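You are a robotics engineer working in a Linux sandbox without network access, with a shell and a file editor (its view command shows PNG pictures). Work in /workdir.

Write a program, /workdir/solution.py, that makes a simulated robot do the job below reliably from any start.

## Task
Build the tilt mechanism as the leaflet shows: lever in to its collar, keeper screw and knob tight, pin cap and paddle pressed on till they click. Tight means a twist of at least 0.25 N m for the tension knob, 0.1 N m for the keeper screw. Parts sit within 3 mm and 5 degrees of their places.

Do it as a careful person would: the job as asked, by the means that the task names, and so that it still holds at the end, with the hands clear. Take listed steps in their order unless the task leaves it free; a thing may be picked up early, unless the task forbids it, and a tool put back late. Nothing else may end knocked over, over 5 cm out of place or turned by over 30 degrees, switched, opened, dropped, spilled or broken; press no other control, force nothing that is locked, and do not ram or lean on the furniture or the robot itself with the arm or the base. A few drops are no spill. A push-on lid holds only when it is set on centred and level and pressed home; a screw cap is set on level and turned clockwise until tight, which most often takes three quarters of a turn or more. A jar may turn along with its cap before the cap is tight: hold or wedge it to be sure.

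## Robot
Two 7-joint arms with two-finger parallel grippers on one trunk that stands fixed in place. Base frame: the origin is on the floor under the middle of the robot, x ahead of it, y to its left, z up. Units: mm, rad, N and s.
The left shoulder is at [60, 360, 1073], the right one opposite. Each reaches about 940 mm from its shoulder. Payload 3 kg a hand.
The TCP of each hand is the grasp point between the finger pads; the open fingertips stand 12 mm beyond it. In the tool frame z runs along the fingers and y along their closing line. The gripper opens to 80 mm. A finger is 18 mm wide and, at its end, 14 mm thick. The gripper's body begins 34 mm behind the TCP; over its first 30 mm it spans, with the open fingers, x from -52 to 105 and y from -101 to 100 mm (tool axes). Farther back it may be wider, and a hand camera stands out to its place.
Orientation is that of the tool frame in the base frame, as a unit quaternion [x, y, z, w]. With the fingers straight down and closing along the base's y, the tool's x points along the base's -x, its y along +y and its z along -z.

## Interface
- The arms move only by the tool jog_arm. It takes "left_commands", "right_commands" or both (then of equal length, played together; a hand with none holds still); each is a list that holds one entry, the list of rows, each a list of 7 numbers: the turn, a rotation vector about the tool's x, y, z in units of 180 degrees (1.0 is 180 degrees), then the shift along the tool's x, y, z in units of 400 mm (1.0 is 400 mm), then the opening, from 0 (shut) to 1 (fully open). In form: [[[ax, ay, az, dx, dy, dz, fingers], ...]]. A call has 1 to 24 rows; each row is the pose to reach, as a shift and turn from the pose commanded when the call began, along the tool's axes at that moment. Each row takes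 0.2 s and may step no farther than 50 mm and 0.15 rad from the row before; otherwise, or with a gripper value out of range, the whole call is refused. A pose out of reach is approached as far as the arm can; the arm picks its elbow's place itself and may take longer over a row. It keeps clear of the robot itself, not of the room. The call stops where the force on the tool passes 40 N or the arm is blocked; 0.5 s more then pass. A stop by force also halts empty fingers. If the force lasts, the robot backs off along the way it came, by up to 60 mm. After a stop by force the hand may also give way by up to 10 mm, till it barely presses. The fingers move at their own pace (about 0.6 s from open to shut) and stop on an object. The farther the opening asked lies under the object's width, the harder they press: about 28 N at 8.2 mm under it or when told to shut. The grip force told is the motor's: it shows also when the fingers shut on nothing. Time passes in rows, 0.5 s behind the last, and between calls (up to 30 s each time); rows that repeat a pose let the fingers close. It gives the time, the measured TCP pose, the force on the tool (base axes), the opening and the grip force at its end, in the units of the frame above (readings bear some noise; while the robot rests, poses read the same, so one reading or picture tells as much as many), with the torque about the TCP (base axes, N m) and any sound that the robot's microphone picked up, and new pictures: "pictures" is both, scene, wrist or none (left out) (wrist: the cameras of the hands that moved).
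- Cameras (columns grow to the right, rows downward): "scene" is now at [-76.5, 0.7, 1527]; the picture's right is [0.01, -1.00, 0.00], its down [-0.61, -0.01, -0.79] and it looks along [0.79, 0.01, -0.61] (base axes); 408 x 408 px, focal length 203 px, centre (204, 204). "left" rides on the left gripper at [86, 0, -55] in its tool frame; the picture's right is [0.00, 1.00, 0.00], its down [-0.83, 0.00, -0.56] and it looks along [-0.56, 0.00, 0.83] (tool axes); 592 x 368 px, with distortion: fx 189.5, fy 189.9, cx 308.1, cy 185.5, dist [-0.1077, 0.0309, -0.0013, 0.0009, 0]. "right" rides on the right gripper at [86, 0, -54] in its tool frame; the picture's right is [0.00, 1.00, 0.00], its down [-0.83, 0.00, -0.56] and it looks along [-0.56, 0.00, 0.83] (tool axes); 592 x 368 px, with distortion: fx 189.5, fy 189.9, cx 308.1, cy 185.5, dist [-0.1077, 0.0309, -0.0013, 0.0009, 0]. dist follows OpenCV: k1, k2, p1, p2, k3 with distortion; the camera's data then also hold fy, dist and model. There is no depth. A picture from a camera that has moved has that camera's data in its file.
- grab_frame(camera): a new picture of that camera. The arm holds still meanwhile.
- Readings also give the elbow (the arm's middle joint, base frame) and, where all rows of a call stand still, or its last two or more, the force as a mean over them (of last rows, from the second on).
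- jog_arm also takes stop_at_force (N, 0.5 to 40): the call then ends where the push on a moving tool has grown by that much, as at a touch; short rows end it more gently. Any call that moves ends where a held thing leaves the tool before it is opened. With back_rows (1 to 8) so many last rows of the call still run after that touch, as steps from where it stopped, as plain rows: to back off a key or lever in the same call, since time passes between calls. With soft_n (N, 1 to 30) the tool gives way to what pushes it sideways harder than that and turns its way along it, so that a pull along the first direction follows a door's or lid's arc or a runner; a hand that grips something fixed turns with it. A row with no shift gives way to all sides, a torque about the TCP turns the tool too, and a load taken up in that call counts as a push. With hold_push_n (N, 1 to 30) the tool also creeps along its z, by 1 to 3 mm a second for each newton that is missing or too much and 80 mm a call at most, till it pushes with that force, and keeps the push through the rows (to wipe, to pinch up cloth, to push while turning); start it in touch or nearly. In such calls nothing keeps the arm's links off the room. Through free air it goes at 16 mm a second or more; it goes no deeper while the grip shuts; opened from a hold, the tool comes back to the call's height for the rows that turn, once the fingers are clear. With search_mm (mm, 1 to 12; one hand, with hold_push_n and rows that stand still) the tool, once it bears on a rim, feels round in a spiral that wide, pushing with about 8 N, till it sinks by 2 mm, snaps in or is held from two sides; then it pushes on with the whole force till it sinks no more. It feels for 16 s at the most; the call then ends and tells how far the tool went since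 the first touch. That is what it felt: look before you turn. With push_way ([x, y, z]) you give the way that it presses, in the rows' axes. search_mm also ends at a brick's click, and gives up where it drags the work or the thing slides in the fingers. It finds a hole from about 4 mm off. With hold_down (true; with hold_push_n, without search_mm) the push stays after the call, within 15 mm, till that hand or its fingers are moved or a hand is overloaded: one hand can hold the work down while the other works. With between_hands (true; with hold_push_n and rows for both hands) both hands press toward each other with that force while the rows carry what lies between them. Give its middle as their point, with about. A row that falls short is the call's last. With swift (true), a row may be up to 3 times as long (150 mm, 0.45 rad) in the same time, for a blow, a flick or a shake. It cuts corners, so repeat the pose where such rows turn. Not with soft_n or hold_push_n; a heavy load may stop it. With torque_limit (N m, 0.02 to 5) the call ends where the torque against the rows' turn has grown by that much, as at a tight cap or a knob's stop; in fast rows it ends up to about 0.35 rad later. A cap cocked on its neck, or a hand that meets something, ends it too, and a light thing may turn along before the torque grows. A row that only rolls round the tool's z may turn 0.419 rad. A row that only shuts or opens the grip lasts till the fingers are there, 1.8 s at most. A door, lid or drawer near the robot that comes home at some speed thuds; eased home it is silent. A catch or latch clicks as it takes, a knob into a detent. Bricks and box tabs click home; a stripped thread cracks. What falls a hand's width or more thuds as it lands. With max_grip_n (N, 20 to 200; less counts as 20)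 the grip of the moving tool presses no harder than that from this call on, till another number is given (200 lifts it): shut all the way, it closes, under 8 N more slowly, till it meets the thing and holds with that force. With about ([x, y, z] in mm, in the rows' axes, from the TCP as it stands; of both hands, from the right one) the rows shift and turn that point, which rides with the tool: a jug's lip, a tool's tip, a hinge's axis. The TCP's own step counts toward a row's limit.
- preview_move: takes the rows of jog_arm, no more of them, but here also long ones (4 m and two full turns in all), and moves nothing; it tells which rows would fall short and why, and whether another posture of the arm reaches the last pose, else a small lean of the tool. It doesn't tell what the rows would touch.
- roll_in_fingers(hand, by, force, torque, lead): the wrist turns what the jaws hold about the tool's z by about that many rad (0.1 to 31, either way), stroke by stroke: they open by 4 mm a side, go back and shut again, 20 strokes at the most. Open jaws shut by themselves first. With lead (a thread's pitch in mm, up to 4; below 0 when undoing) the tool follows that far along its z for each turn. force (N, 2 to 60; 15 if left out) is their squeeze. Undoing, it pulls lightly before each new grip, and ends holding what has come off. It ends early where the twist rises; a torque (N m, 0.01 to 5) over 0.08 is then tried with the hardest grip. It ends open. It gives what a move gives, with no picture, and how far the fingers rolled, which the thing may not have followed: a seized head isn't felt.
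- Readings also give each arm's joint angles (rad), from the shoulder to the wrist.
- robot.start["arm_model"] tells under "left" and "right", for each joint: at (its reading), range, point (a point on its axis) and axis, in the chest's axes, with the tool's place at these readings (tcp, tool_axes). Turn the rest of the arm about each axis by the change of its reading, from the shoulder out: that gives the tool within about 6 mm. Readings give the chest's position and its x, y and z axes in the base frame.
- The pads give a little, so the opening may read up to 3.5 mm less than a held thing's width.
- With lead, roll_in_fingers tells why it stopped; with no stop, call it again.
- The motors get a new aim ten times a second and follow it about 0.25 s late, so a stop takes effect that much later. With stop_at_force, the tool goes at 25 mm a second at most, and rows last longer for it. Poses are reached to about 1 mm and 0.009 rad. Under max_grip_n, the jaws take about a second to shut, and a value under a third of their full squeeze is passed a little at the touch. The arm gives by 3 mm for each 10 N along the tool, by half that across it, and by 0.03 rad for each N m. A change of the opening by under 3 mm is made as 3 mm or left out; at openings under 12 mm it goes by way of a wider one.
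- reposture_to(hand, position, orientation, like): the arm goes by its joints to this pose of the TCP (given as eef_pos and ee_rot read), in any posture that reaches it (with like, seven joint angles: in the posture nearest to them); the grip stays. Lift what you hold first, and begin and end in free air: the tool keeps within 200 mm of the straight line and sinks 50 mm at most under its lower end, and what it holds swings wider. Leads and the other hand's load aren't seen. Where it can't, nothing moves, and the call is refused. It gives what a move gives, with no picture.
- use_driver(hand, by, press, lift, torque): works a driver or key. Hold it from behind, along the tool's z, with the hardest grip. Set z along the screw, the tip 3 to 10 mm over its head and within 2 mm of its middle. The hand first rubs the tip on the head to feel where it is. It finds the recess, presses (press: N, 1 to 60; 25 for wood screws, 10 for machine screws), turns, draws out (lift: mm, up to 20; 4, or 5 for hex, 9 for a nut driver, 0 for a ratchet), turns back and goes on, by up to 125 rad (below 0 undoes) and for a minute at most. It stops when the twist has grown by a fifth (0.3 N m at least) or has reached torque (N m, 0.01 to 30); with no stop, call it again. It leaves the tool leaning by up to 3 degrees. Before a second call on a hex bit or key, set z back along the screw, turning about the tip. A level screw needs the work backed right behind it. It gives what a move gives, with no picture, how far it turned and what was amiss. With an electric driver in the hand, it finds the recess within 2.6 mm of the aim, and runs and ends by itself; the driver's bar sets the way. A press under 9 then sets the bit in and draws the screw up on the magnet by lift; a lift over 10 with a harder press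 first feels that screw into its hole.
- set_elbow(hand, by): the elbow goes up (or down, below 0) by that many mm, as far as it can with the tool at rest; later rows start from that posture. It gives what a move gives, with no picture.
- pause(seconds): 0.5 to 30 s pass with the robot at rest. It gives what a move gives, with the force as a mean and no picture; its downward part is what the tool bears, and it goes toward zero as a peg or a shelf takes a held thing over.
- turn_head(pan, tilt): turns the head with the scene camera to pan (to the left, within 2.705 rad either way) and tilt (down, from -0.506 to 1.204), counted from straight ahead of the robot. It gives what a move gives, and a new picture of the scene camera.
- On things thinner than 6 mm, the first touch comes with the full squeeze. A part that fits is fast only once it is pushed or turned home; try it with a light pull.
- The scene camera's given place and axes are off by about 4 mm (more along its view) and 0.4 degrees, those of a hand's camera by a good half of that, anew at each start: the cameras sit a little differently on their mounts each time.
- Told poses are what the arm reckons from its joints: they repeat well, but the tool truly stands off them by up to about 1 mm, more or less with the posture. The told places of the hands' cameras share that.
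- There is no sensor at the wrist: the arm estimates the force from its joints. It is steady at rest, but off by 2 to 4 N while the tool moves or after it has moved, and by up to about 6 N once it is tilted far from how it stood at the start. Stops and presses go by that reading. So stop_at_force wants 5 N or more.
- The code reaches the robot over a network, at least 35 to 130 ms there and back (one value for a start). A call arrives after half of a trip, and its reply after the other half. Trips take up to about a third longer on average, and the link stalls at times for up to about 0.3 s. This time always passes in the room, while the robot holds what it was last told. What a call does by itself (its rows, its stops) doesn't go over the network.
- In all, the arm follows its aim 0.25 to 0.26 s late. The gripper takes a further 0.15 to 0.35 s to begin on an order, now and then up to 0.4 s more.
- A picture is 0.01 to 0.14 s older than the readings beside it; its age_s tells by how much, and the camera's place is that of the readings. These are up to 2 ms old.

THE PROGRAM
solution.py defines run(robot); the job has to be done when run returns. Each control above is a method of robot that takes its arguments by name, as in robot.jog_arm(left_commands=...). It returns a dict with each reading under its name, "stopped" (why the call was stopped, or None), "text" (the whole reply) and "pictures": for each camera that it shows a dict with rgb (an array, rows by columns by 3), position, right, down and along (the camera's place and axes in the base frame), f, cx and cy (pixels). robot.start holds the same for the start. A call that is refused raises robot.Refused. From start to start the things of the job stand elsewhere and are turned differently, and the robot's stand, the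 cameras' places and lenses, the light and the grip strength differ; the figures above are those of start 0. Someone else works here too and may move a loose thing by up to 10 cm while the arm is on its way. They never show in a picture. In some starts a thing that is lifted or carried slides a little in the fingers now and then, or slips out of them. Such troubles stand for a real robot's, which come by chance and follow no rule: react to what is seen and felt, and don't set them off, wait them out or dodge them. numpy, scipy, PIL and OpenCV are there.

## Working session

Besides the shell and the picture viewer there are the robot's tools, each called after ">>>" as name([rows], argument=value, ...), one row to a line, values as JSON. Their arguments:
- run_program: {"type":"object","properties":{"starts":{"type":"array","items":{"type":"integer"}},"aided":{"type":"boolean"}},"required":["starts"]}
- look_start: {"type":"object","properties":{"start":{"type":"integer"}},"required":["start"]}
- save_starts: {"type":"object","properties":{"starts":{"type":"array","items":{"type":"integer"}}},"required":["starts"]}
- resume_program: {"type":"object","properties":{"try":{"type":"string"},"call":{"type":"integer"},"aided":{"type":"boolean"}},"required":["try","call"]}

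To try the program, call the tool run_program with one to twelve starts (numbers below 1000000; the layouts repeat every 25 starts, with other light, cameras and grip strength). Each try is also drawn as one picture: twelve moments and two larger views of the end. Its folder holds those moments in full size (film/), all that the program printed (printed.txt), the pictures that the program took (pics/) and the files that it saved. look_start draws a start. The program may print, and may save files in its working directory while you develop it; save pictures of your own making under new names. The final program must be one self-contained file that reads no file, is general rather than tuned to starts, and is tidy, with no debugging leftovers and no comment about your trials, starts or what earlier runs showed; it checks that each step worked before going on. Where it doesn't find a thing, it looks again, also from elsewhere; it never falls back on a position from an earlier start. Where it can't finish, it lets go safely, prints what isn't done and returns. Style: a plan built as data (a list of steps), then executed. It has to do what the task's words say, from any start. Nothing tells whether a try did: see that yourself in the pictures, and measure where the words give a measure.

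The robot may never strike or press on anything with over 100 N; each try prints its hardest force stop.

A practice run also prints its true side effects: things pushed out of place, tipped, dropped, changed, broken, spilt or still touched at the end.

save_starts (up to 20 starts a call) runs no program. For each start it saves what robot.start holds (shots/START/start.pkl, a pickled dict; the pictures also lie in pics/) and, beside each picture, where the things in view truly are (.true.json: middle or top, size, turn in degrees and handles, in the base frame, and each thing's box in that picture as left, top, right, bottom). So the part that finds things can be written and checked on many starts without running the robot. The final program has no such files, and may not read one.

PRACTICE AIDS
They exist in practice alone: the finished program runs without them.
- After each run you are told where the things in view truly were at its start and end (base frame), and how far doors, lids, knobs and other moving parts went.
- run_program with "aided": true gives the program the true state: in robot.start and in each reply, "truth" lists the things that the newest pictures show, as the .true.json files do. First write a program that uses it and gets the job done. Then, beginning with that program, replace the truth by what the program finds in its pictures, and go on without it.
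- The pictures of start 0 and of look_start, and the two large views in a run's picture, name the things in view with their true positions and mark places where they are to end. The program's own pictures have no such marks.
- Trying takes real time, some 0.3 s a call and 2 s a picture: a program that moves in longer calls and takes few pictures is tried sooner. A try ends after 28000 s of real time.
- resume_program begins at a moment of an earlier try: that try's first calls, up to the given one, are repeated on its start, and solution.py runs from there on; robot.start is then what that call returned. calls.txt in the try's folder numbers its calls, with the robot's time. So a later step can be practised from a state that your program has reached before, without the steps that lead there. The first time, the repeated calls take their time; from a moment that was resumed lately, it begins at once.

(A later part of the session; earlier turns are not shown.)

```bash
cd /workdir; cat src/b_parts.py; cat src/c_camera2.py
```

```text
# ---------------------------------------------------------------- the parts: how they look, lie, are held and go in

@dataclass(eq=False)
class Grip:
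    pose: np.ndarray  # the tool in the part's frame
    width: float
    cost: float = 0
    rough: bool = False  # good only for moving the part to a better place
    doubt: float = 0  # how much narrower than width the part may turn out between the fingers


@dataclass
class Part:
    hand: str
    paints: list  # colours, each with the range of z that has it
    rests: list  # how it may lie: the slope of its z and its spin about it; the proper way comes first
    spin: float  # it is the same when turned about its z by this much
    grips: list
    way: list = ()  # the shifts from its seat through which it goes in
    home: float = 3  # how far short of the way's last point it may stop
    plain: float = 0.3  # the least share of its edges that shows when it is in its seat
    cradle: np.ndarray = None  # where the board keeps it
    squeeze: float = 0  # the opening asked to hold it
    pace: float = 2  # its step into the seat, in mm a row
    push: float = 9  # the force at which it counts as held up on its way in

    @property
    def turns(self):
        return [turn(Z, degrees) for degrees in np.arange(0, 360, self.spin)]


def grips(z, width, pitches, spins=(0,), at=(0, 0), x=0, back=0, cost=0, **kind):
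    """Grips across a part at the height z, the first pitch and spin being the best. Pitch 0 is from its top."""
    return [Grip(shift(*at, z) @ turn(Z, spin) @ turn(Y, pitch) @ DOWN @ shift(x, 0, -back), width,
                 cost + 0.7 * i + 0.1 * j, **kind) for i, pitch in enumerate(pitches) for j, spin in enumerate(spins)]


def straight(start, end=0):
    return [(0, 0, start), (0, 0, end)]


def lowest(name, pose):
    return apply(pose, SHAPES[name].corners)[:, 2].min()


def grounded(name, pose, height):
    return shift(0, 0, height - lowest(name, pose)) @ pose


def resting(name, slope, spin):
    """The pose of a part that lies on a floor at the origin."""
    pose = turn(Y, 90 - slope) @ turn(Z, spin)
    return grounded(name, shift(-apply(pose, SHAPES[name].middle)) @ pose, 0)


DRIVER = "screwdriver"
UPRIGHT, LYING, INVERTED = (90, 0), (0, 0), (-90, 0)
DARK, GREY = [("dark", 0, 999)], [("grey", 0, 999)]
TUMBLED = (45, -45, 60, -60, 90, -90, 135, -135)
SCOOPS = [Grip(shift(0, 0, 9) @ turn(Y, 76) @ turn(Z, spin) @ DOWN @ shift(x, 0, -9.6), 15, 2 + abs(x) / 4 + np.sin(np.radians(spin)) ** 2,
               rough=True, doubt=11) for spin in range(0, 360, 15) for x in (0, 4, -4, 7, -7)]

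# In the order in which they are looked for: what is easy to tell comes first.
PARTS = {
    "plate": Part("left", [("dark", 19, 21)], [UPRIGHT], 360,
                  grips(55, 66, (0, -12, 12, -24, 24), (0, 180), at=(-5, 0))),
    "gas lift": Part("right", [("grey", 0, 85), ("dark", 85, 200)], [LYING], 7.5,
                     grips(128, 49, (90, -90)), straight(36), 8, cradle=frame(-Y, (-78, -140, 28))),
    "housing": Part("left", DARK, [UPRIGHT, (0, 90), (0, -90)], 360,
                    grips(66, 39, (0,), (90, 270, 75, 105, 255, 285), at=(SOCKET, 0))
                    + grips(68, 39, (-15, -28, 15), (90, 270), at=(SOCKET, 0), cost=1)
                    + grips(68, 39, (0, -15, -28), (45, 135, 225, 315, 0, 180), at=(SOCKET, 0), cost=2, rough=True)
                    + grips(69, 39, TUMBLED[:4], (90, 270), at=(SOCKET, 0), cost=4), straight(68), plain=0.17),
    DRIVER: Part("right", [("red", 104, 126), ("dark", 126, 192)], [(4, 0)], 7.5,
                 grips(149, 33, (-107, -100), back=5)),
    "paddle": Part("right", DARK, [LYING], 180,
                   grips(12, 15, (90, 75), (0, 5, -5, 7, -7), back=9)
                   + grips(55, 42.6, (90, -90, 75, -75), back=8, cost=2, rough=True), straight(30), 12, 0.2),
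    "lever": Part("right", DARK, [LYING], 7.5, grips(118, 7.6, (90, 75), back=6.5) + grips(118, 7.6, (90, -90), back=9.5, cost=2),
                  straight(86), 2, 0.4, cradle=frame(-Y, (-139, -80, 14))),
    "pin": Part("left", GREY, [(3, 0)], 15, grips(85, 15.8, (-50, -60, -70), x=-5.7, back=8.7)
                + grips(50, 7.8, (-90, 90), back=8, cost=2, rough=True), straight(90), 4, 0.35, cradle=frame(Y, (-134, 275.3, 14))),
    "washer": Part("left", GREY, [UPRIGHT], 15, grips(11, 34.2, (0,)) + grips(13.4, 34.2, (0,), cost=2), straight(24), 6,
                   cradle=shift(-5, 325, 7)),
    "stop": Part("left", [("red", 0, 99)], [UPRIGHT, LYING], 7.5,
                 grips(15, 22, (0,)) + grips(16.3, 22, (-15, -28, 15), cost=1, rough=True)
                 + grips(7, 22, (60, -60, 90), back=7, cost=3, rough=True), straight(50), 8, squeeze=19.5),
    "cap": Part("right", [("orange", 0, 99)], [UPRIGHT, LYING, INVERTED], 15,
                grips(17, 16.8, (-28,)) + grips(16.5, 16.8, (0, -15, 15), cost=1, rough=True)
                + grips(11, 16.8, (-75, -60), back=9, cost=3) + grips(9, 16.8, (60, 90), back=9, cost=4, rough=True)
                + grips(-0.3, 16.8, (152, -152, 160, -160), cost=4, rough=True), straight(22), 6, 0.36),
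    "keeper": Part("right", GREY, [UPRIGHT, (0, 90), (0, -90)], 360,
                   grips(38, 25.3, (-10, -20, -30), (-90,), at=(-13.5, 0)) + grips(38, 25.3, (10, 20), (90,), at=(-13.5, 0), cost=2)
                   + grips(36, 15.2, (0, -20, 20), (0, 180), at=(-13.5, 0), cost=2, rough=True)
                   + grips(33, 25.3, (-60, 60, -90, 90), (-90, 90), at=(-13.5, 0), back=9, cost=4, rough=True),
                   [(0, 1.5, 26), (0, 1.5, 9), (0, 0, 6), (0, 0, 0)], 2.6, 0.4, pace=1.2),
    "sleeve": Part("left", GREY, [UPRIGHT, LYING], 15,
                   grips(36, 46, (0, -15, -28, 15)) + grips(26, 46, TUMBLED, back=6, cost=3), straight(64), 8),
    "spring": Part("left", GREY, [UPRIGHT, LYING], 15,
                   grips(36, 34, (0, -15, -28, 15)) + grips(28, 34, TUMBLED, back=4, cost=3), straight(64), 2.5),
    "knob": Part("left", DARK, [UPRIGHT, LYING], 15,
                 grips(32, 52.5, (0,), doubt=2) + grips(34, 52.5, (-15, -28, 15), cost=1, rough=True, doubt=2)
                 + grips(28, 52.5, TUMBLED, back=7, cost=3, rough=True, doubt=2), straight(20, 10), 2.5, 0.13),
    "screw": Part("right", [("speck", 0, 99)], [(14, 0), INVERTED], 15,
                  grips(13.4, 9.6, (76,), x=5.5, back=8.3) + SCOOPS
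                  + [grip for x in (0, 5, -5) for grip in grips(5, 4.7, (155, 180, 205), x=x, back=6.5, cost=2 + abs(x), rough=True)],
                  [(0.5, 0, 17), (0.5, 0, 10), (0, 0, 7.5)], 2, pace=0.8, push=6),
}


# ---------------------------------------------------------------- finding things

CELL = 2.5


def ramp(value, low, high):
    return np.clip((value - low) / (high - low), 0, 1)


def cells(low, high):
    return np.stack(np.meshgrid(np.arange(low[0], high[0], CELL), np.arange(low[1], high[1], CELL), indexing="ij"), -1)


def beyond(board, points):
    """How far the points lie outside the board's outline."""
    return (np.abs(apply(inv(board), points)[..., :2]) - (175, 450)).max(-1)


def floor(board, points, margin=0):
    """The height of the board or the table under the points."""
    return np.where(beyond(board, points) < margin, BOARD, TABLE)


def gleam(shot, pose, moves):
    """How much brighter the head of a lying screw shows than what is next to it, for each move in the picture."""
    if abs(pose[2, 2]) > 0.9:
        return 5
    spots = np.array([(-4.8, 0, 13.2), (-2.3, 0, 9), (-2, 4.2, 13.4), (-2, -4.2, 13.4)])
    tones = shot.sample(shot.tone, shot.project(apply(frame(pose[:3, 2], pose[:3, 3]), spots)) + moves)
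    return 10 * np.tanh(3 * (tones[..., 0] - tones[..., 1:].max(-1)))


class Evidence:
    """The colours in some shots, leaving out the pixels that known things explain."""

    def __init__(self, shots, board=None, blockers=()):
        self.shots, self.board, self.blockers, self.layers = shots, board, blockers, {}

    def colours(self, shot, colour):
        """For each pixel how much it looks like the colour, measured against the board's wood, and if it counts."""
        height, width = shot.rgb.shape[:2]
        spread = lambda values: cv2.resize(np.float32(values).reshape(height // 4, width // 4), (width, height))
        eye, rays = shot.camera[:3, 3], shot.rays(np.mgrid[1.5:width:4, 1.5:height:4].T.reshape(-1, 2))
        counts = shot.sees(eye + 1000 * rays, self.blockers, 3)
        red, green, blue = np.moveaxis(np.log((shot.smooth + 10) / (shot.hand.wood + 10)), 2, 0)
        if colour == "wood":
            return np.dstack([ramp(red - blue, -0.3, -0.15) * ramp(green, -0.9, -0.6), spread(counts) ** 2])
        behind = eye + rays * (TABLE - eye[2]) / np.minimum(rays[:, 2:], -0.01)
        table = spread((apply(inv(self.board), behind)[:, :2] > (-218, -595)).all(1)) * (blue - red < 0.75)
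        behind = eye + rays * (BOARD - eye[2]) / np.minimum(rays[:, 2:], -0.01)
        bare = np.uint8(np.where((table > 0.5) | (colour == "speck"), shot.rgb[..., 2], shot.hand.wood[2]))
        around = np.log((cv2.medianBlur(bare, 17 if colour == "speck" else 125) + 10.0) / (shot.hand.wood[2] + 10))
        on_board = spread(beyond(self.board, behind)) < -3
        grey = ramp(blue - red, 0.05, 0.22) * np.maximum(on_board, ramp(around - blue, 0.1, 0.3))
        plain = ramp(green - red, -0.3, -0.1)
        like = {"grey": np.maximum(grey, ramp(-green, 0.6, 1)) * plain,
                "dark": np.maximum(grey * ramp(-green, 0, 0.3), ramp(-green, 0.5, 0.9)) * plain,
                "speck": np.maximum(grey * on_board, ramp(np.abs(around - blue), 0.05, 0.25)) * ramp(green - red, -0.08, -0.02),
                "red": ramp(red + blue - 2 * green, 0.3, 0.6),
                "orange": ramp(red - blue, 0.25, 0.55) * ramp(green - blue, 0, 0.15)}[colour]
        return np.dstack([like, spread(counts) ** 2 * table])

    def agreement(self, colour, points):
        """How much the shots agree that the points have the colour; near shots count most."""
        if colour not in self.layers:
            self.layers[colour] = [np.float32(self.colours(shot, colour)) for shot in self.shots]
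        total = weights = 0
        for shot, layers in zip(self.shots, self.layers[colour]):
            values = shot.sample(layers, shot.project(points))
            weight = values[..., 1] * (300 / np.maximum(norm(points - shot.camera[:3, 3]), 200)) ** 3
            total, weights = total + weight * values[..., 0], weights + weight
        return np.float32(total / (weights + 0.15))

    def painted(self, name, pose):
        """How well the inside of a part at this pose has the part's colours."""
        shares = []
        for colour, low, high in PARTS[name].paints:
            points = SHAPES[name].between(low, high)
            shares.append(self.agreement(colour, apply(pose, 0.8 * points + 0.2 * points.mean(0))).mean())
        return np.mean(shares)

    def candidates(self, name, rest, ground, count):
        """The likeliest poses of a part that rests in the given way somewhere on the ground."""
        shape = SHAPES[name]
        radius = (norm(apply(rest, shape.corners)[:, :2]).max() // CELL + 4) * CELL
        around = cells((-radius, -radius), (radius + 1, radius + 1))
        headings = np.zeros(1) if PARTS[name].spin < 180 and abs(rest[2, 2]) > 0.99 else np.arange(0, 360, 7.5 if radius > 70 else 20)
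        slices = []
        for colour, low, high in PARTS[name].paints:
            heights = apply(rest, shape.between(low, high))[:, 2]
            for share in (0.03, 0.48, 0.95) if np.ptp(heights) > 12 and abs(rest[2, 2]) > 0.9 else (0.48,):
                height = heights.min() + share * np.ptp(heights)
                points = np.dstack([around, around[..., :1] * 0 + height]).reshape(-1, 3)
                slices.append((self.agreement(colour, ground + height * Z) ** 2, points, low, high))
        scores = np.zeros((len(headings), *ground.shape[:2]), np.float32)
        for score, yaw in zip(scores, headings):
            local = [(apply(inv(turn(Z, yaw) @ rest), points), low, high) for _, points, low, high in slices]
            away = np.array([np.max([shape.distance(p), low - p[:, 2], p[:, 2] - high], 0) for p, low, high in local])
            inside, halo = away < 0.3, (away > 2) & (away < 7)
            for (seen, *_), kernel in zip(slices, inside / inside.sum() - 0.7 * halo / halo.sum()):
                score += cv2.filter2D(seen, -1, np.float32(kernel).reshape(around.shape[:2]), borderType=cv2.BORDER_CONSTANT)
        index = np.indices(scores.shape, sparse=True)
        for _ in range(count):
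            k, i, j = np.unravel_index(scores.argmax(), scores.shape)
            yield shift(ground[i, j]) @ turn(Z, headings[k]) @ rest
            alike = np.abs((headings - headings[k] + 180) % 360 - 180) < 50
            scores[alike[index[0]] & (np.hypot(index[1] - i, index[2] - j) * CELL < max(0.55 * radius, 10))] = -9

    def weigh(self, name, found):
        """Lets a fit's support count the part's colours too."""
        found.support *= ramp(self.painted(name, found.pose), -0.1, 0.6) * ramp(found.count, 0, 30)
        return found

    def nearest(self, point, count):
        return sorted(self.shots, key=lambda s: norm(s.camera[:3, 3] - point) + 999 * ~s.sees(point[None], self.blockers)[0])[:count]

    def scan_screw(self, centre, radius, poses):
        """The screw is too small and shiny to be drawn onto its edges, so its poses are tried all around the centre."""
        ground = centre + np.moveaxis(np.mgrid[-radius:radius + 1, -radius:radius + 1, :1], 0, -1)[:, :, 0]
        ground[..., 2] = floor(self.board, ground)
        origin, shots = ground.mean((0, 1)), self.nearest(centre, 3)
        scores = np.zeros((len(poses), *ground.shape[:2]), np.float32)
        for shot in shots:
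            moves = (shot.project(ground + 4 * Z) - shot.project(origin + 4 * Z))[:, :, None]
            for score, pose in zip(scores, shift(origin) @ poses):
                own = np.float32(shot.along_edges(SHAPES["screw"], pose, moves) + gleam(shot, pose, moves))
                score += cv2.GaussianBlur(own + cv2.dilate(own, None), (0, 0), 0.6) / 2 / len(shots)
        k, i, j = np.unravel_index(scores.argmax(), scores.shape)
        best = shift(ground[i, j]) @ poses[k]
        room = min(shape.distance(apply(inv(pose), ground[i, j][None] + 4 * Z))[0] for shape, pose in self.blockers)
        return Fit(best, scores.max() / 60 * ramp(self.painted("screw", best), 0, 0.25) * ramp(room, -20, 14), 0)

    def refit(self, name, pose):
        """Fits a part that should be very near the pose."""
        middle = apply(pose, SHAPES[name].middle)
        if name == "screw":
            return self.scan_screw(middle, 3, [grounded(name, shift(-middle) @ pose, 0)])
        return self.weigh(name, fit(SHAPES[name], pose, self.shots, (2, 2, 0.1, 0.1, 0.1, 2), blockers=self.blockers))

    def examine(self, name, pose):
        """Fits a part near the pose; at the board's edge it may lean."""
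        shape, middle = SHAPES[name], apply(pose, SHAPES[name].middle)
        if name == "screw":
            lying = [turn(Z, yaw) @ resting(name, *PARTS[name].rests[0]) for yaw in range(0, 360, 15)]
            return self.scan_screw(middle, 8, lying + [resting(name, *INVERTED)])
        outside = beyond(self.board, apply(pose, shape.corners))
        poses, slack = [pose], (4, 4, 0.5, 0.3, 0.3, 8)
        if outside.min() < 2 and outside.max() > -2 and shape.size.max() < 100:
            out = unit([beyond(self.board, middle + axis) - beyond(self.board, middle) for axis in np.eye(3)])
            edge = (middle - out * beyond(self.board, middle)) * (1, 1, 0) + BOARD * Z
            poses.append(about(grounded(name, pose, BOARD), edge, turn(np.cross(Z, out), 19)))
            slack = (4, 4, 3, 8, 8, 8)
        reaches = (6, 4, 3, 2, 1.5) if shape.size.max() > 30 else (3, 2, 1.5, 1.5)
        fits = [fit(shape, pose, self.nearest(middle, 4), slack, reaches, self.blockers) for pose in poses]
        return self.weigh(name, max(fits, key=lambda f: f.support))

    def search(self, name, centre, radius):
        """The best places of a part within the radius of the centre, best first; a fallen part needs more support."""
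        part, (x, y) = PARTS[name], self.board[:2, 3]
        low, high = np.maximum(centre[:2] - radius, (x - 225, y - 580)), np.minimum(centre[:2] + radius, (x + 195, y + 580))
        xy = cells(np.minimum(low, high - 20), np.maximum(high, low + 20))
        ground = np.dstack([xy, floor(self.board, np.dstack([xy, xy[..., :1]]))])
        fits = [] if part.cradle is None else [self.examine(name, self.board @ part.cradle)]
        if not fits or fits[0].support < 0.4:
            for rest in part.rests:
                fallen = rest != part.rests[0] and name != "screw"
                if not fallen or max(found.support for found in fits) < 0.33:
                    poses = self.candidates(name, resting(name, *rest), ground, 12 if name == "screw" else 6)
                    found = [self.examine(name, pose) for pose in poses]
                    fits += [replace(f, support=f.support * (0.75 if fallen else 1)) for f in found]
        return sorted(fits, key=lambda f: -f.support)


def find_ring(shot, face, bright, dark):
    """Looks on a face, within 3 mm of its origin, for a bright and a dark circle of these radii: the contrast and the centre."""
    spots = np.moveaxis(np.mgrid[-3:3.1:0.25, -3:3.1:0.25, :1], 0, -1).reshape(-1, 1, 3)
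    circle = np.array([turn(Z, degrees)[:3, 0] for degrees in range(0, 360, 15)])
    tones = [shot.sample(shot.tone, shot.project(apply(face, spots + radius * circle))) for radius in (bright, dark)]
    contrast = np.sort(tones[0] - tones[1])[:, :len(circle) // 2].mean(1)
    return contrast.max(), spots[contrast.argmax(), 0]


def find_tip(shot, length):
    """The tip of the held screwdriver in the tool's frame, or None: the dark spot in which its shiny shaft ends."""
    tone = shot.smooth.mean(2)
    dark = cv2.GaussianBlur(np.log((cv2.medianBlur(np.uint8(tone), 15) + np.float32(15.5)) / (tone + 15)), (0, 0), 0.6)
    tips = np.array(list(itertools.product(np.arange(-25, 25, 0.25), np.arange(-15, 15, 0.25), [length])))
    at = lambda share, side=0: shot.sample(dark, shot.project(apply(shot.tool, tips * share + side * Y)), cv2.INTER_CUBIC)
    shaft = np.mean([np.minimum(at(share), 0.08) for share in np.arange(0.7, 0.96, 0.03)], 0)
    merit = at(0.99) + shaft - np.maximum(at(1.06), 0) - (at(0.99, 4.5) + at(0.99, -4.5)) / 2
    return tips[merit.argmax()] if merit.max() > 0.17 else None


def find_board(shots):
    xy = cells((450, -750), (1070, 850))
    ground = np.dstack([xy, np.full(xy.shape[:2], BOARD)])
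    wood = Evidence(shots).agreement("wood", ground)
    best = cv2.blur(wood, (int(900 / CELL), int(350 / CELL)), borderType=cv2.BORDER_CONSTANT).argmax()
    pose = shift(ground.reshape(-1, 3)[best])
    return fit(SHAPES["board"], pose, shots, (8, 8, 0, 0, 0, 2), (8, 6, 4, 3, 2, 1.5), axes=pose)
```

```bash
cd /workdir; cat src/b_models.py; cat src/a_geometry.py
```

```text
def plate_shape():
    """x runs toward the stud, y to the side of the pin's head, z up from the foot."""
    s = Shape(4).box((-125, 125), (-88, 88), (0, 18)).box((-112.5, 112.5), (-58.4, 45.1), (18, 20.8), edges=False)
    half = [(83.7, 45.1), (83.7, 80.3), (112.5, 80.3), (112.5, -80.3), (83.7, -80.3), (83.7, -58.4)]
    s.loop([(x, y, 20.5) for x, y in half + [(-x, y) for x, y in half[::-1]]])
    for side in (1, -1):
        s.prism([(-98.2, 20.5), (39.7, 20.5), (39.7, 32), (21.7, 65), (-62.5, 65), (-98.2, 28)],
                *sorted((30.2 * side, 33 * side)), axes=(0, 2, 1))
        for y in (30.2 * side, 33 * side):
            s.ring((PIVOT[0], y, PIVOT[1]), Y, 4.6).ring((LEVER_HOLE[0], y, LEVER_HOLE[1]), Y, 4.3)
        s.ring((98.4, 67.2 * side, 23), Z, 6.6).ring((-98.4, 67.2 * side, 23), Z, 6.6)
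    s.rod(20.5, 31.3, 3.1, at=(PEG, 0)).rod(20.5, 82, 3.8, at=(STUD, 0))
    for y in ((-57.6, -54.2), (-36.8, -33.3)):
        s.box((-87.3, -63.4), y, (55.7, 58))
    return s.box((-87.3, -63.4), (-57.6, -33.3), (20.5, 55.7)).ring((*SCREW_HOLE, 55.7), Z, 2.7)


def housing_shape():
    s = Shape(3).box((-75, 8.4), (-28.8, 28.8), (0, 50.7)).box((8.4, 74.8), (-24.4, 24.4), (0, 3.6))
    s.rod(50.7, 77.2, 19.5, at=(SOCKET, 0)).ring((SOCKET, 0, 77.2), Z, 15.2).ring((51.2, 0, 5.5), Z, 10.3)
    for y in (-28.8, 28.8):
        s.ring((-9.4, y, 22.3), Y, 4.3).ring((-61.5, y, 31), Y, 4.3)
    return s


def keeper_shape():
    s = Shape(2).box((-26.2, -0.9), (-7.6, 7.6), (18, 40.3)).box((-0.9, 25.9), (-7.6, 7.6), (18, 20.5))
    s.box((-26.2, -18.5), (-7.6, 7.6), (0, 18)).box((-9.2, -0.9), (-7.6, 7.6), (0, 18))
    return s.ring((15.9, 0, 20.5), Z, 3)


def paddle_shape():
    outline = [(-9, 24), (9, 24), (21.3, 41), (21.3, 70.5), (15, 77), (-15, 77), (-21.3, 70.5), (-21.3, 41)]
    return Shape(3).prism(outline, -7.7, 7.7, axes=(1, 2, 0)).rod(0, 24, 7.5)


def gripper_shape(opening):
    """In the tool's frame; all but the fingers is drawn a little too large."""
    s = Shape().prism([(-21, -32), (21, -32), (34, -72), (34, -122), (-34, -122), (-34, -72)], -106, 106, (0, 2, 1), False)
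    for side in (1, -1):
        y = lambda d: side * (opening / 2 + d)
        s.box((-9.2, 9.2), sorted((y(0), y(14))), (-5, 12.4), False)
        s.prism([(y(8), -5), (y(14), -5), (y(26), -24), (y(26), -34), (y(10), -34)], -10.5, 10.5, (1, 2, 0), False)
    s.box((-55, -25), (-27, 27), (-86, -34), False).box((20, 78), (-83, -20), (-150, -103), False)
    s.prism([(73, -56), (93, -42), (117, -66), (100, -86), (30, -104), (30, -83)], -22, 22, (0, 2, 1), False)
    return s.rod(-290, -100, 50, edges=False)


def board_shape():
    """The parts board with its cradles and its label; z is 0 on its top."""
    s = Shape(10).loop([(-175, -450, 0), (175, -450, 0), (175, 450, 0), (-175, 450, 0)])
    for x, half, places, top in ((-134, 10, (295, 340), 15), (-139, 10, (-110, -265), 15),
                                 (-78, 21, (-155,), 30), (-78, 31, (-243, -310), 30)):
        for y in places:
            s.box((x - half, x + half), (y - 6, y + 6), (0, top), False)
    s.box((-155, -125), (-395, -365), (0, 16), False).rod(0, 7, 10, at=(-5, 325), edges=False)
    return s.box((-174, -154), (314, 444), (-2, -1), False)


def surroundings_shape():
    """The room that the leaflet and the cloth take up behind the board."""
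    s = Shape().prism([(190, -9), (400, -9), (400, 300), (365, 300)], -230, 230, (0, 2, 1), False)
    return s.box((60, 300), (480, 700), (-9, 80), False)


def pad_marks(opening):
    """The edges between the dark pads and the fingers, as the hand's own camera sees them."""
    s = Shape(1.5)
    for side in (1, -1):
        inner, outer = side * (opening / 2 + 2), side * (opening / 2 + 9)
        s.line((9.6, inner, 8), (9.6, outer, 8)).line((9.6, outer, 7), (9.6, outer, -4.8))
        s.line((8.6, outer, -5.85), (-8.6, outer, -5.85)).line((-9.6, outer - side, -5.85), (-9.6, inner + side, -5.85))
    return s


# Places on the plate and in the housing.
PEG, STUD, SOCKET = -20.3, 65.4, -35.5
PIVOT, LEVER_HOLE, SCREW_HOLE = (5.8, 43), (-46.2, 52), (-75.3, -45.5)

# Round parts have their z along their axis and their origin at the end that goes in first.
SHAPES = {
    "board": board_shape(),
    "surroundings": surroundings_shape(),
    "plate": plate_shape(),
    "stop": Shape(2).rod(0, 14, 11).ring((0, 0, 14), Z, 4.3),
    "housing": housing_shape(),
    "pin": Shape(2).turned((0, 2.3), (4, 3.9), (78, 3.9), (78, 7.9), (91.5, 7.9)),
    "cap": Shape(1.5).turned((0, 8.4), (15.2, 8.4), (16.7, 7)),
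    "spring": Shape(2.5).rod(0, 39.2, 17).ring((0, 0, 39.2), Z, 13.1),
    "sleeve": Shape(3).rod(0, 37, 23).ring((0, 0, 37), Z, 18.5),
    "washer": Shape(2).rod(0, 4.8, 17.1).ring((0, 0, 4.8), Z, 5.3),
    "knob": Shape(3).turned((0, 16), (4, 16), (4, 24.3), (9, 26.7), (37, 26.7), (42, 24.3)),
    "lever": Shape(3).turned((0, 2.4), (5, 3.8), (74, 3.8), (74, 8.7), (77.3, 8.7), (77.3, 3.8), (220, 3.8)),
    "keeper": keeper_shape(),
    "screw": Shape(1).turned((0, 2.35), (11.7, 2.35), (11.7, 4.8), (14.5, 4.8), (15.6, 3.7)),
    "paddle": paddle_shape(),
    "gas lift": Shape(4).turned((0, 12), (25, 13.9), (85, 13.9), (85, 24.4), (200, 24.4)),
    "screwdriver": Shape(3).turned((0, 1.2), (4, 2.3), (103.5, 2.3), (103.5, 10.3), (107.5, 12.7), (126.5, 12.5), (152, 16),
                                   (195.5, 16.8), (204, 10)).ring((0, 0, 126.5), Z, 12.6).ring((0, 0, 191.5), Z, 16.8),
}

SHAPES["screwdriver"].corners[:, 0] *= 0.8  # its handle is flatter than it is wide

SEATS = {
    "stop": shift(PEG, 0, 21),
    "housing": shift(14.8, 0, 21),
    "pin": frame(Y, (PIVOT[0], -45, PIVOT[1])),
    "cap": frame(-Y, (PIVOT[0], -33.3, PIVOT[1])),
    "spring": shift(STUD, 0, 25),
    "sleeve": shift(STUD, 0, 25),
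    "washer": shift(STUD, 0, 65),
    "knob": shift(STUD, 0, 70),
    "lever": frame(-Y, (LEVER_HOLE[0], 41, LEVER_HOLE[1])),
    "keeper": shift(SCREW_HOLE[0] + 15.9, SCREW_HOLE[1], 37.7) @ turn(Z, 180),
    "screw": shift(*SCREW_HOLE, 46.5),
    "paddle": frame(-Y, (LEVER_HOLE[0], -157.3, LEVER_HOLE[1])),
    "gas lift": shift(14.8 + SOCKET, 0, 72),
}

BOARD, TABLE = 749.0, 740.0
WORK = shift(-70, 55, 0) @ turn(Z, -10)  # the place on the board where both hands reach all round the plate
"""Builds the chair tilt mechanism of the leaflet with two arms and their hand cameras.

Every part has a small solid model. The models are found in the pictures by their edges, they tell the
planner where a hand has room, and they give each part's seat on the plate. The job itself is the list
PLAN at the end of this file. Lengths are in mm, angles in degrees unless named otherwise; poses are 4 x 4.
"""
import copy
import itertools
import re
from dataclasses import dataclass, field, replace
from functools import cached_property

import cv2
import numpy as np
from scipy.spatial import cKDTree
from scipy.spatial.transform import Rotation


class Trouble(Exception):
    """Something did not go as planned; the step may be tried again."""


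# ---------------------------------------------------------------- poses

X, Y, Z = np.eye(3)


def norm(v):
    return np.linalg.norm(v, axis=-1)


def unit(v):
    v = np.asarray(v, float)
    return v / np.maximum(norm(v), 1e-9)[..., None]


def shift(*v):
    pose = np.eye(4)
    pose[:3, 3] = np.ravel(v)
    return pose


def turn(axis, degrees):
    pose = np.eye(4)
    pose[:3, :3] = cv2.Rodrigues(unit(axis) * np.radians(degrees))[0]
    return pose


def twist(v):
    """The pose that shifts by v[:3] and turns by the rotation vector v[3:]."""
    return shift(v[:3]) @ turn(v[3:], norm(v[3:]))


def rigid(rotation, origin):
    """A pose from a rotation matrix that may have been rounded."""
    pose = shift(origin)
    pose[:3, :3] = Rotation.from_matrix(rotation).as_matrix()
    return pose


def inv(pose):
    out = np.eye(4)
    out[:3, :3] = pose[:3, :3].T
    out[:3, 3] = -pose[:3, 3] @ pose[:3, :3]
    return out


def apply(pose, points):
    return np.asarray(points, float) @ pose[:3, :3].T + pose[:3, 3]


def rotvec(pose):
    return Rotation.from_matrix(pose[..., :3, :3]).as_rotvec(degrees=True)


def apart(a, b):
    """How far two poses differ; a degree counts as 1 mm."""
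    return max(norm(a[:3, 3] - b[:3, 3]), norm(rotvec(inv(a) @ b)))


def heading(pose):
    return np.degrees(np.arctan2(pose[1, 0], pose[0, 0]))


def angle(a, b):
    return np.degrees(np.arccos(np.clip((unit(a) * unit(b)).sum(-1), -1, 1)))


def swing(a, b):
    """The least turn that takes direction a to direction b."""
    axis = np.cross(a, b)
    return turn(axis if norm(axis) > 1e-9 else frame(a)[:3, 0], angle(a, b))


def frame(z, origin=(0, 0, 0)):
    """A pose whose z axis is the given direction and whose y axis is level."""
    z = unit(z)
    y = unit(np.cross(Z, z)) if abs(z[2]) < 0.9999 else Y
    pose = shift(origin)
    pose[:3, :3] = np.column_stack([np.cross(y, z), y, z])
    return pose


def about(pose, point, rotation):
    return shift(point) @ rotation @ shift(-np.asarray(point)) @ pose


def blend(a, b, share):
    v = rotvec(inv(a) @ b)
    pose = a @ turn(v, norm(v) * share)
    pose[:3, 3] = a[:3, 3] + share * (b[:3, 3] - a[:3, 3])
    return pose


DOWN = turn(Y, 180)


# ---------------------------------------------------------------- solid models

class Shape:
    """A union of convex solids, with the edges that a camera can see and a cloud of surface points."""

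    def __init__(self, step=3.0):
        self.step = step
        self.solids, self.rods = [], []
        self.points = self.tangents = self.cloud = self.corners = np.zeros((0, 3))

    @property
    def middle(self):
        return (self.corners.min(0) + self.corners.max(0)) / 2

    @property
    def size(self):
        return np.ptp(self.corners, axis=0)

    def between(self, low, high):
        return self.cloud[(self.cloud[:, 2] >= low) & (self.cloud[:, 2] <= high)]

    def _edge(self, points, tangents):
        self.points = np.vstack([self.points, points])
        self.tangents = np.vstack([self.tangents, np.broadcast_to(tangents, np.shape(points))])
        return self

    def line(self, a, b):
        a, b = np.array(a, float), np.array(b, float)
        n = int(norm(b - a) / self.step + 0.4)
        return self._edge(a + (b - a) * ((np.arange(n) + 0.5) / max(n, 1))[:, None], unit(b - a))

    def loop(self, corners):
        for i in range(len(corners)):
            self.line(corners[i - 1], corners[i])
        return self

    def ring(self, centre, axis, radius):
        u, v = frame(axis)[:3, :2].T
        n = max(12, int(2 * np.pi * radius / self.step) // 4 * 4)
        t = np.arange(n)[:, None] * 2 * np.pi / n
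        return self._edge(centre + radius * (u * np.cos(t) + v * np.sin(t)), v * np.cos(t) - u * np.sin(t))

    def _solid(self, low, high, normals):
        """Adds the convex solid between two matching outlines."""
        corners = np.vstack([low, high])
        self.solids.append((normals, (corners @ normals.T).max(0)))
        self.corners = np.vstack([self.corners, corners])
        spans = lambda a, b, gap: np.linspace(a, b, int(np.max(norm(b - a)) / gap) + 2)
        rims = [np.vstack([spans(c[i - 1], c[i], 4)[1:] for i in range(len(c))]) for c in (low, high)]
        if len(rims[0]) != len(rims[1]):
            rims = [low, high]
        caps = [spans(r[::2], r.mean(0) + 0 * r[::2], 8).reshape(-1, 3) for r in rims]
        walls = [spans(low, high, 4).reshape(-1, 3), spans(rims[0][::2], rims[1][::2], 8).reshape(-1, 3)]
        cloud = np.vstack([self.cloud, *rims, *walls, *caps])
        self.cloud = cloud[np.sort(np.unique(np.round(cloud / 3), axis=0, return_index=True)[1])]

    def prism(self, outline, low, high, axes=(0, 1, 2), edges=True):
        basis = np.eye(3)[list(axes)]
        a, b = (np.c_[np.array(outline, float), np.full(len(outline), h)] @ basis for h in (low, high))
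        sides = unit(np.cross(np.roll(a, -1, 0) - a, basis[2]))
        sides *= np.sign(((a - a.mean(0)) * sides).sum(1))[:, None]
        self._solid(a, b, np.vstack([sides, basis[2], -basis[2]]))
        if edges:
            self.loop(a).loop(b)
            for p, q in zip(a, b):
                self.line(p, q)
        return self

    def box(self, x, y, z, edges=True):
        return self.prism([(x[0], y[0]), (x[1], y[0]), (x[1], y[1]), (x[0], y[1])], *z, edges=edges)

    def rod(self, low, high, radius, top=None, at=(0, 0), rims=(True, True), edges=True):
        """A cylinder or cone along z."""
        top = radius if top is None else top
        a, b = np.array([*at, low], float), np.array([*at, high], float)
        t = np.arange(16)[:, None] * np.pi / 8
        out = X * np.cos(t) + Y * np.sin(t)
        sides = unit(np.c_[out[:, :2], np.full(16, (radius - top) / (high - low))])
        self._solid(a + out * radius, b + out * top, np.vstack([sides, Z, -Z]))
        if edges:
            self.rods.append((a, b, radius, top))
            for wanted, centre, r in zip(rims, (a, b), (radius, top)):
                if wanted:
                    self.ring(centre, Z, r)
        return self

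    def turned(self, *profile):
        """A solid of revolution about z through the given (height, radius) pairs."""
        profile = [(profile[0][0], 0), *profile, (profile[-1][0], 0)]
        for before, (z0, r0), (z1, r1), after in zip(profile, profile[1:], profile[2:], profile[3:]):
            if z1 > z0:
                self.rod(z0, z1, r0, r1, rims=(before[0] == z0 and before[1] < r0, after[0] == z1 and after[1] < r1))
        return self

    def edges(self, eye):
        """The edge points and their tangents that are seen from eye."""
        points, tangents = [self.points], [self.tangents]
        for a, b, r0, r1 in self.rods:
            n = int((b[2] - a[2]) / self.step + 0.4)
            toward = (eye - a) * (1, 1, 0)
            c = min(r0 / max(norm(toward), 1e-6), 1)
            share = ((np.arange(n) + 0.5) / max(n, 1))[:, None]
            for side in (1, -1):
                out = unit(toward) * c + side * np.cross(Z, unit(toward)) * np.sqrt(1 - c * c)
                points.append(a + (b - a) * share + out * (r0 + (r1 - r0) * share))
                tangents.append(np.tile(unit(b - a + out * (r1 - r0)), (n, 1)))
        points, tangents = np.vstack(points), np.vstack(tangents)
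        seen = ~self.hides(points, eye, -0.2)
        return points[seen], tangents[seen]

    def hides(self, points, eye, grow):
        """Which points have a part of the shape between them and the eye."""
        def crosses(normals, offsets, points):
            rate = normals @ (eye - points).T
            t = ((offsets + grow)[:, None] - normals @ points.T) / np.where(np.abs(rate) < 1e-9, 1e-9, rate)
            return np.where(rate <= -1e-9, t, 0).max(0, initial=0) < np.where(rate > -1e-9, t, 1).min(0, initial=1)

        if not self.solids:
            return np.zeros(len(points), bool)
        hidden = crosses(np.vstack([np.eye(3), -np.eye(3)]), np.r_[self.corners.max(0), -self.corners.min(0)], points)
        if hidden.any():
            hidden[hidden] = np.any([crosses(*solid, points[hidden]) for solid in self.solids], 0)
        return hidden

    def distance(self, points):
        """A lower bound of each point's distance from the shape, negative inside."""
        return np.min([(normals @ points.T - offsets[:, None]).max(0) for normals, offsets in self.solids], 0)
```

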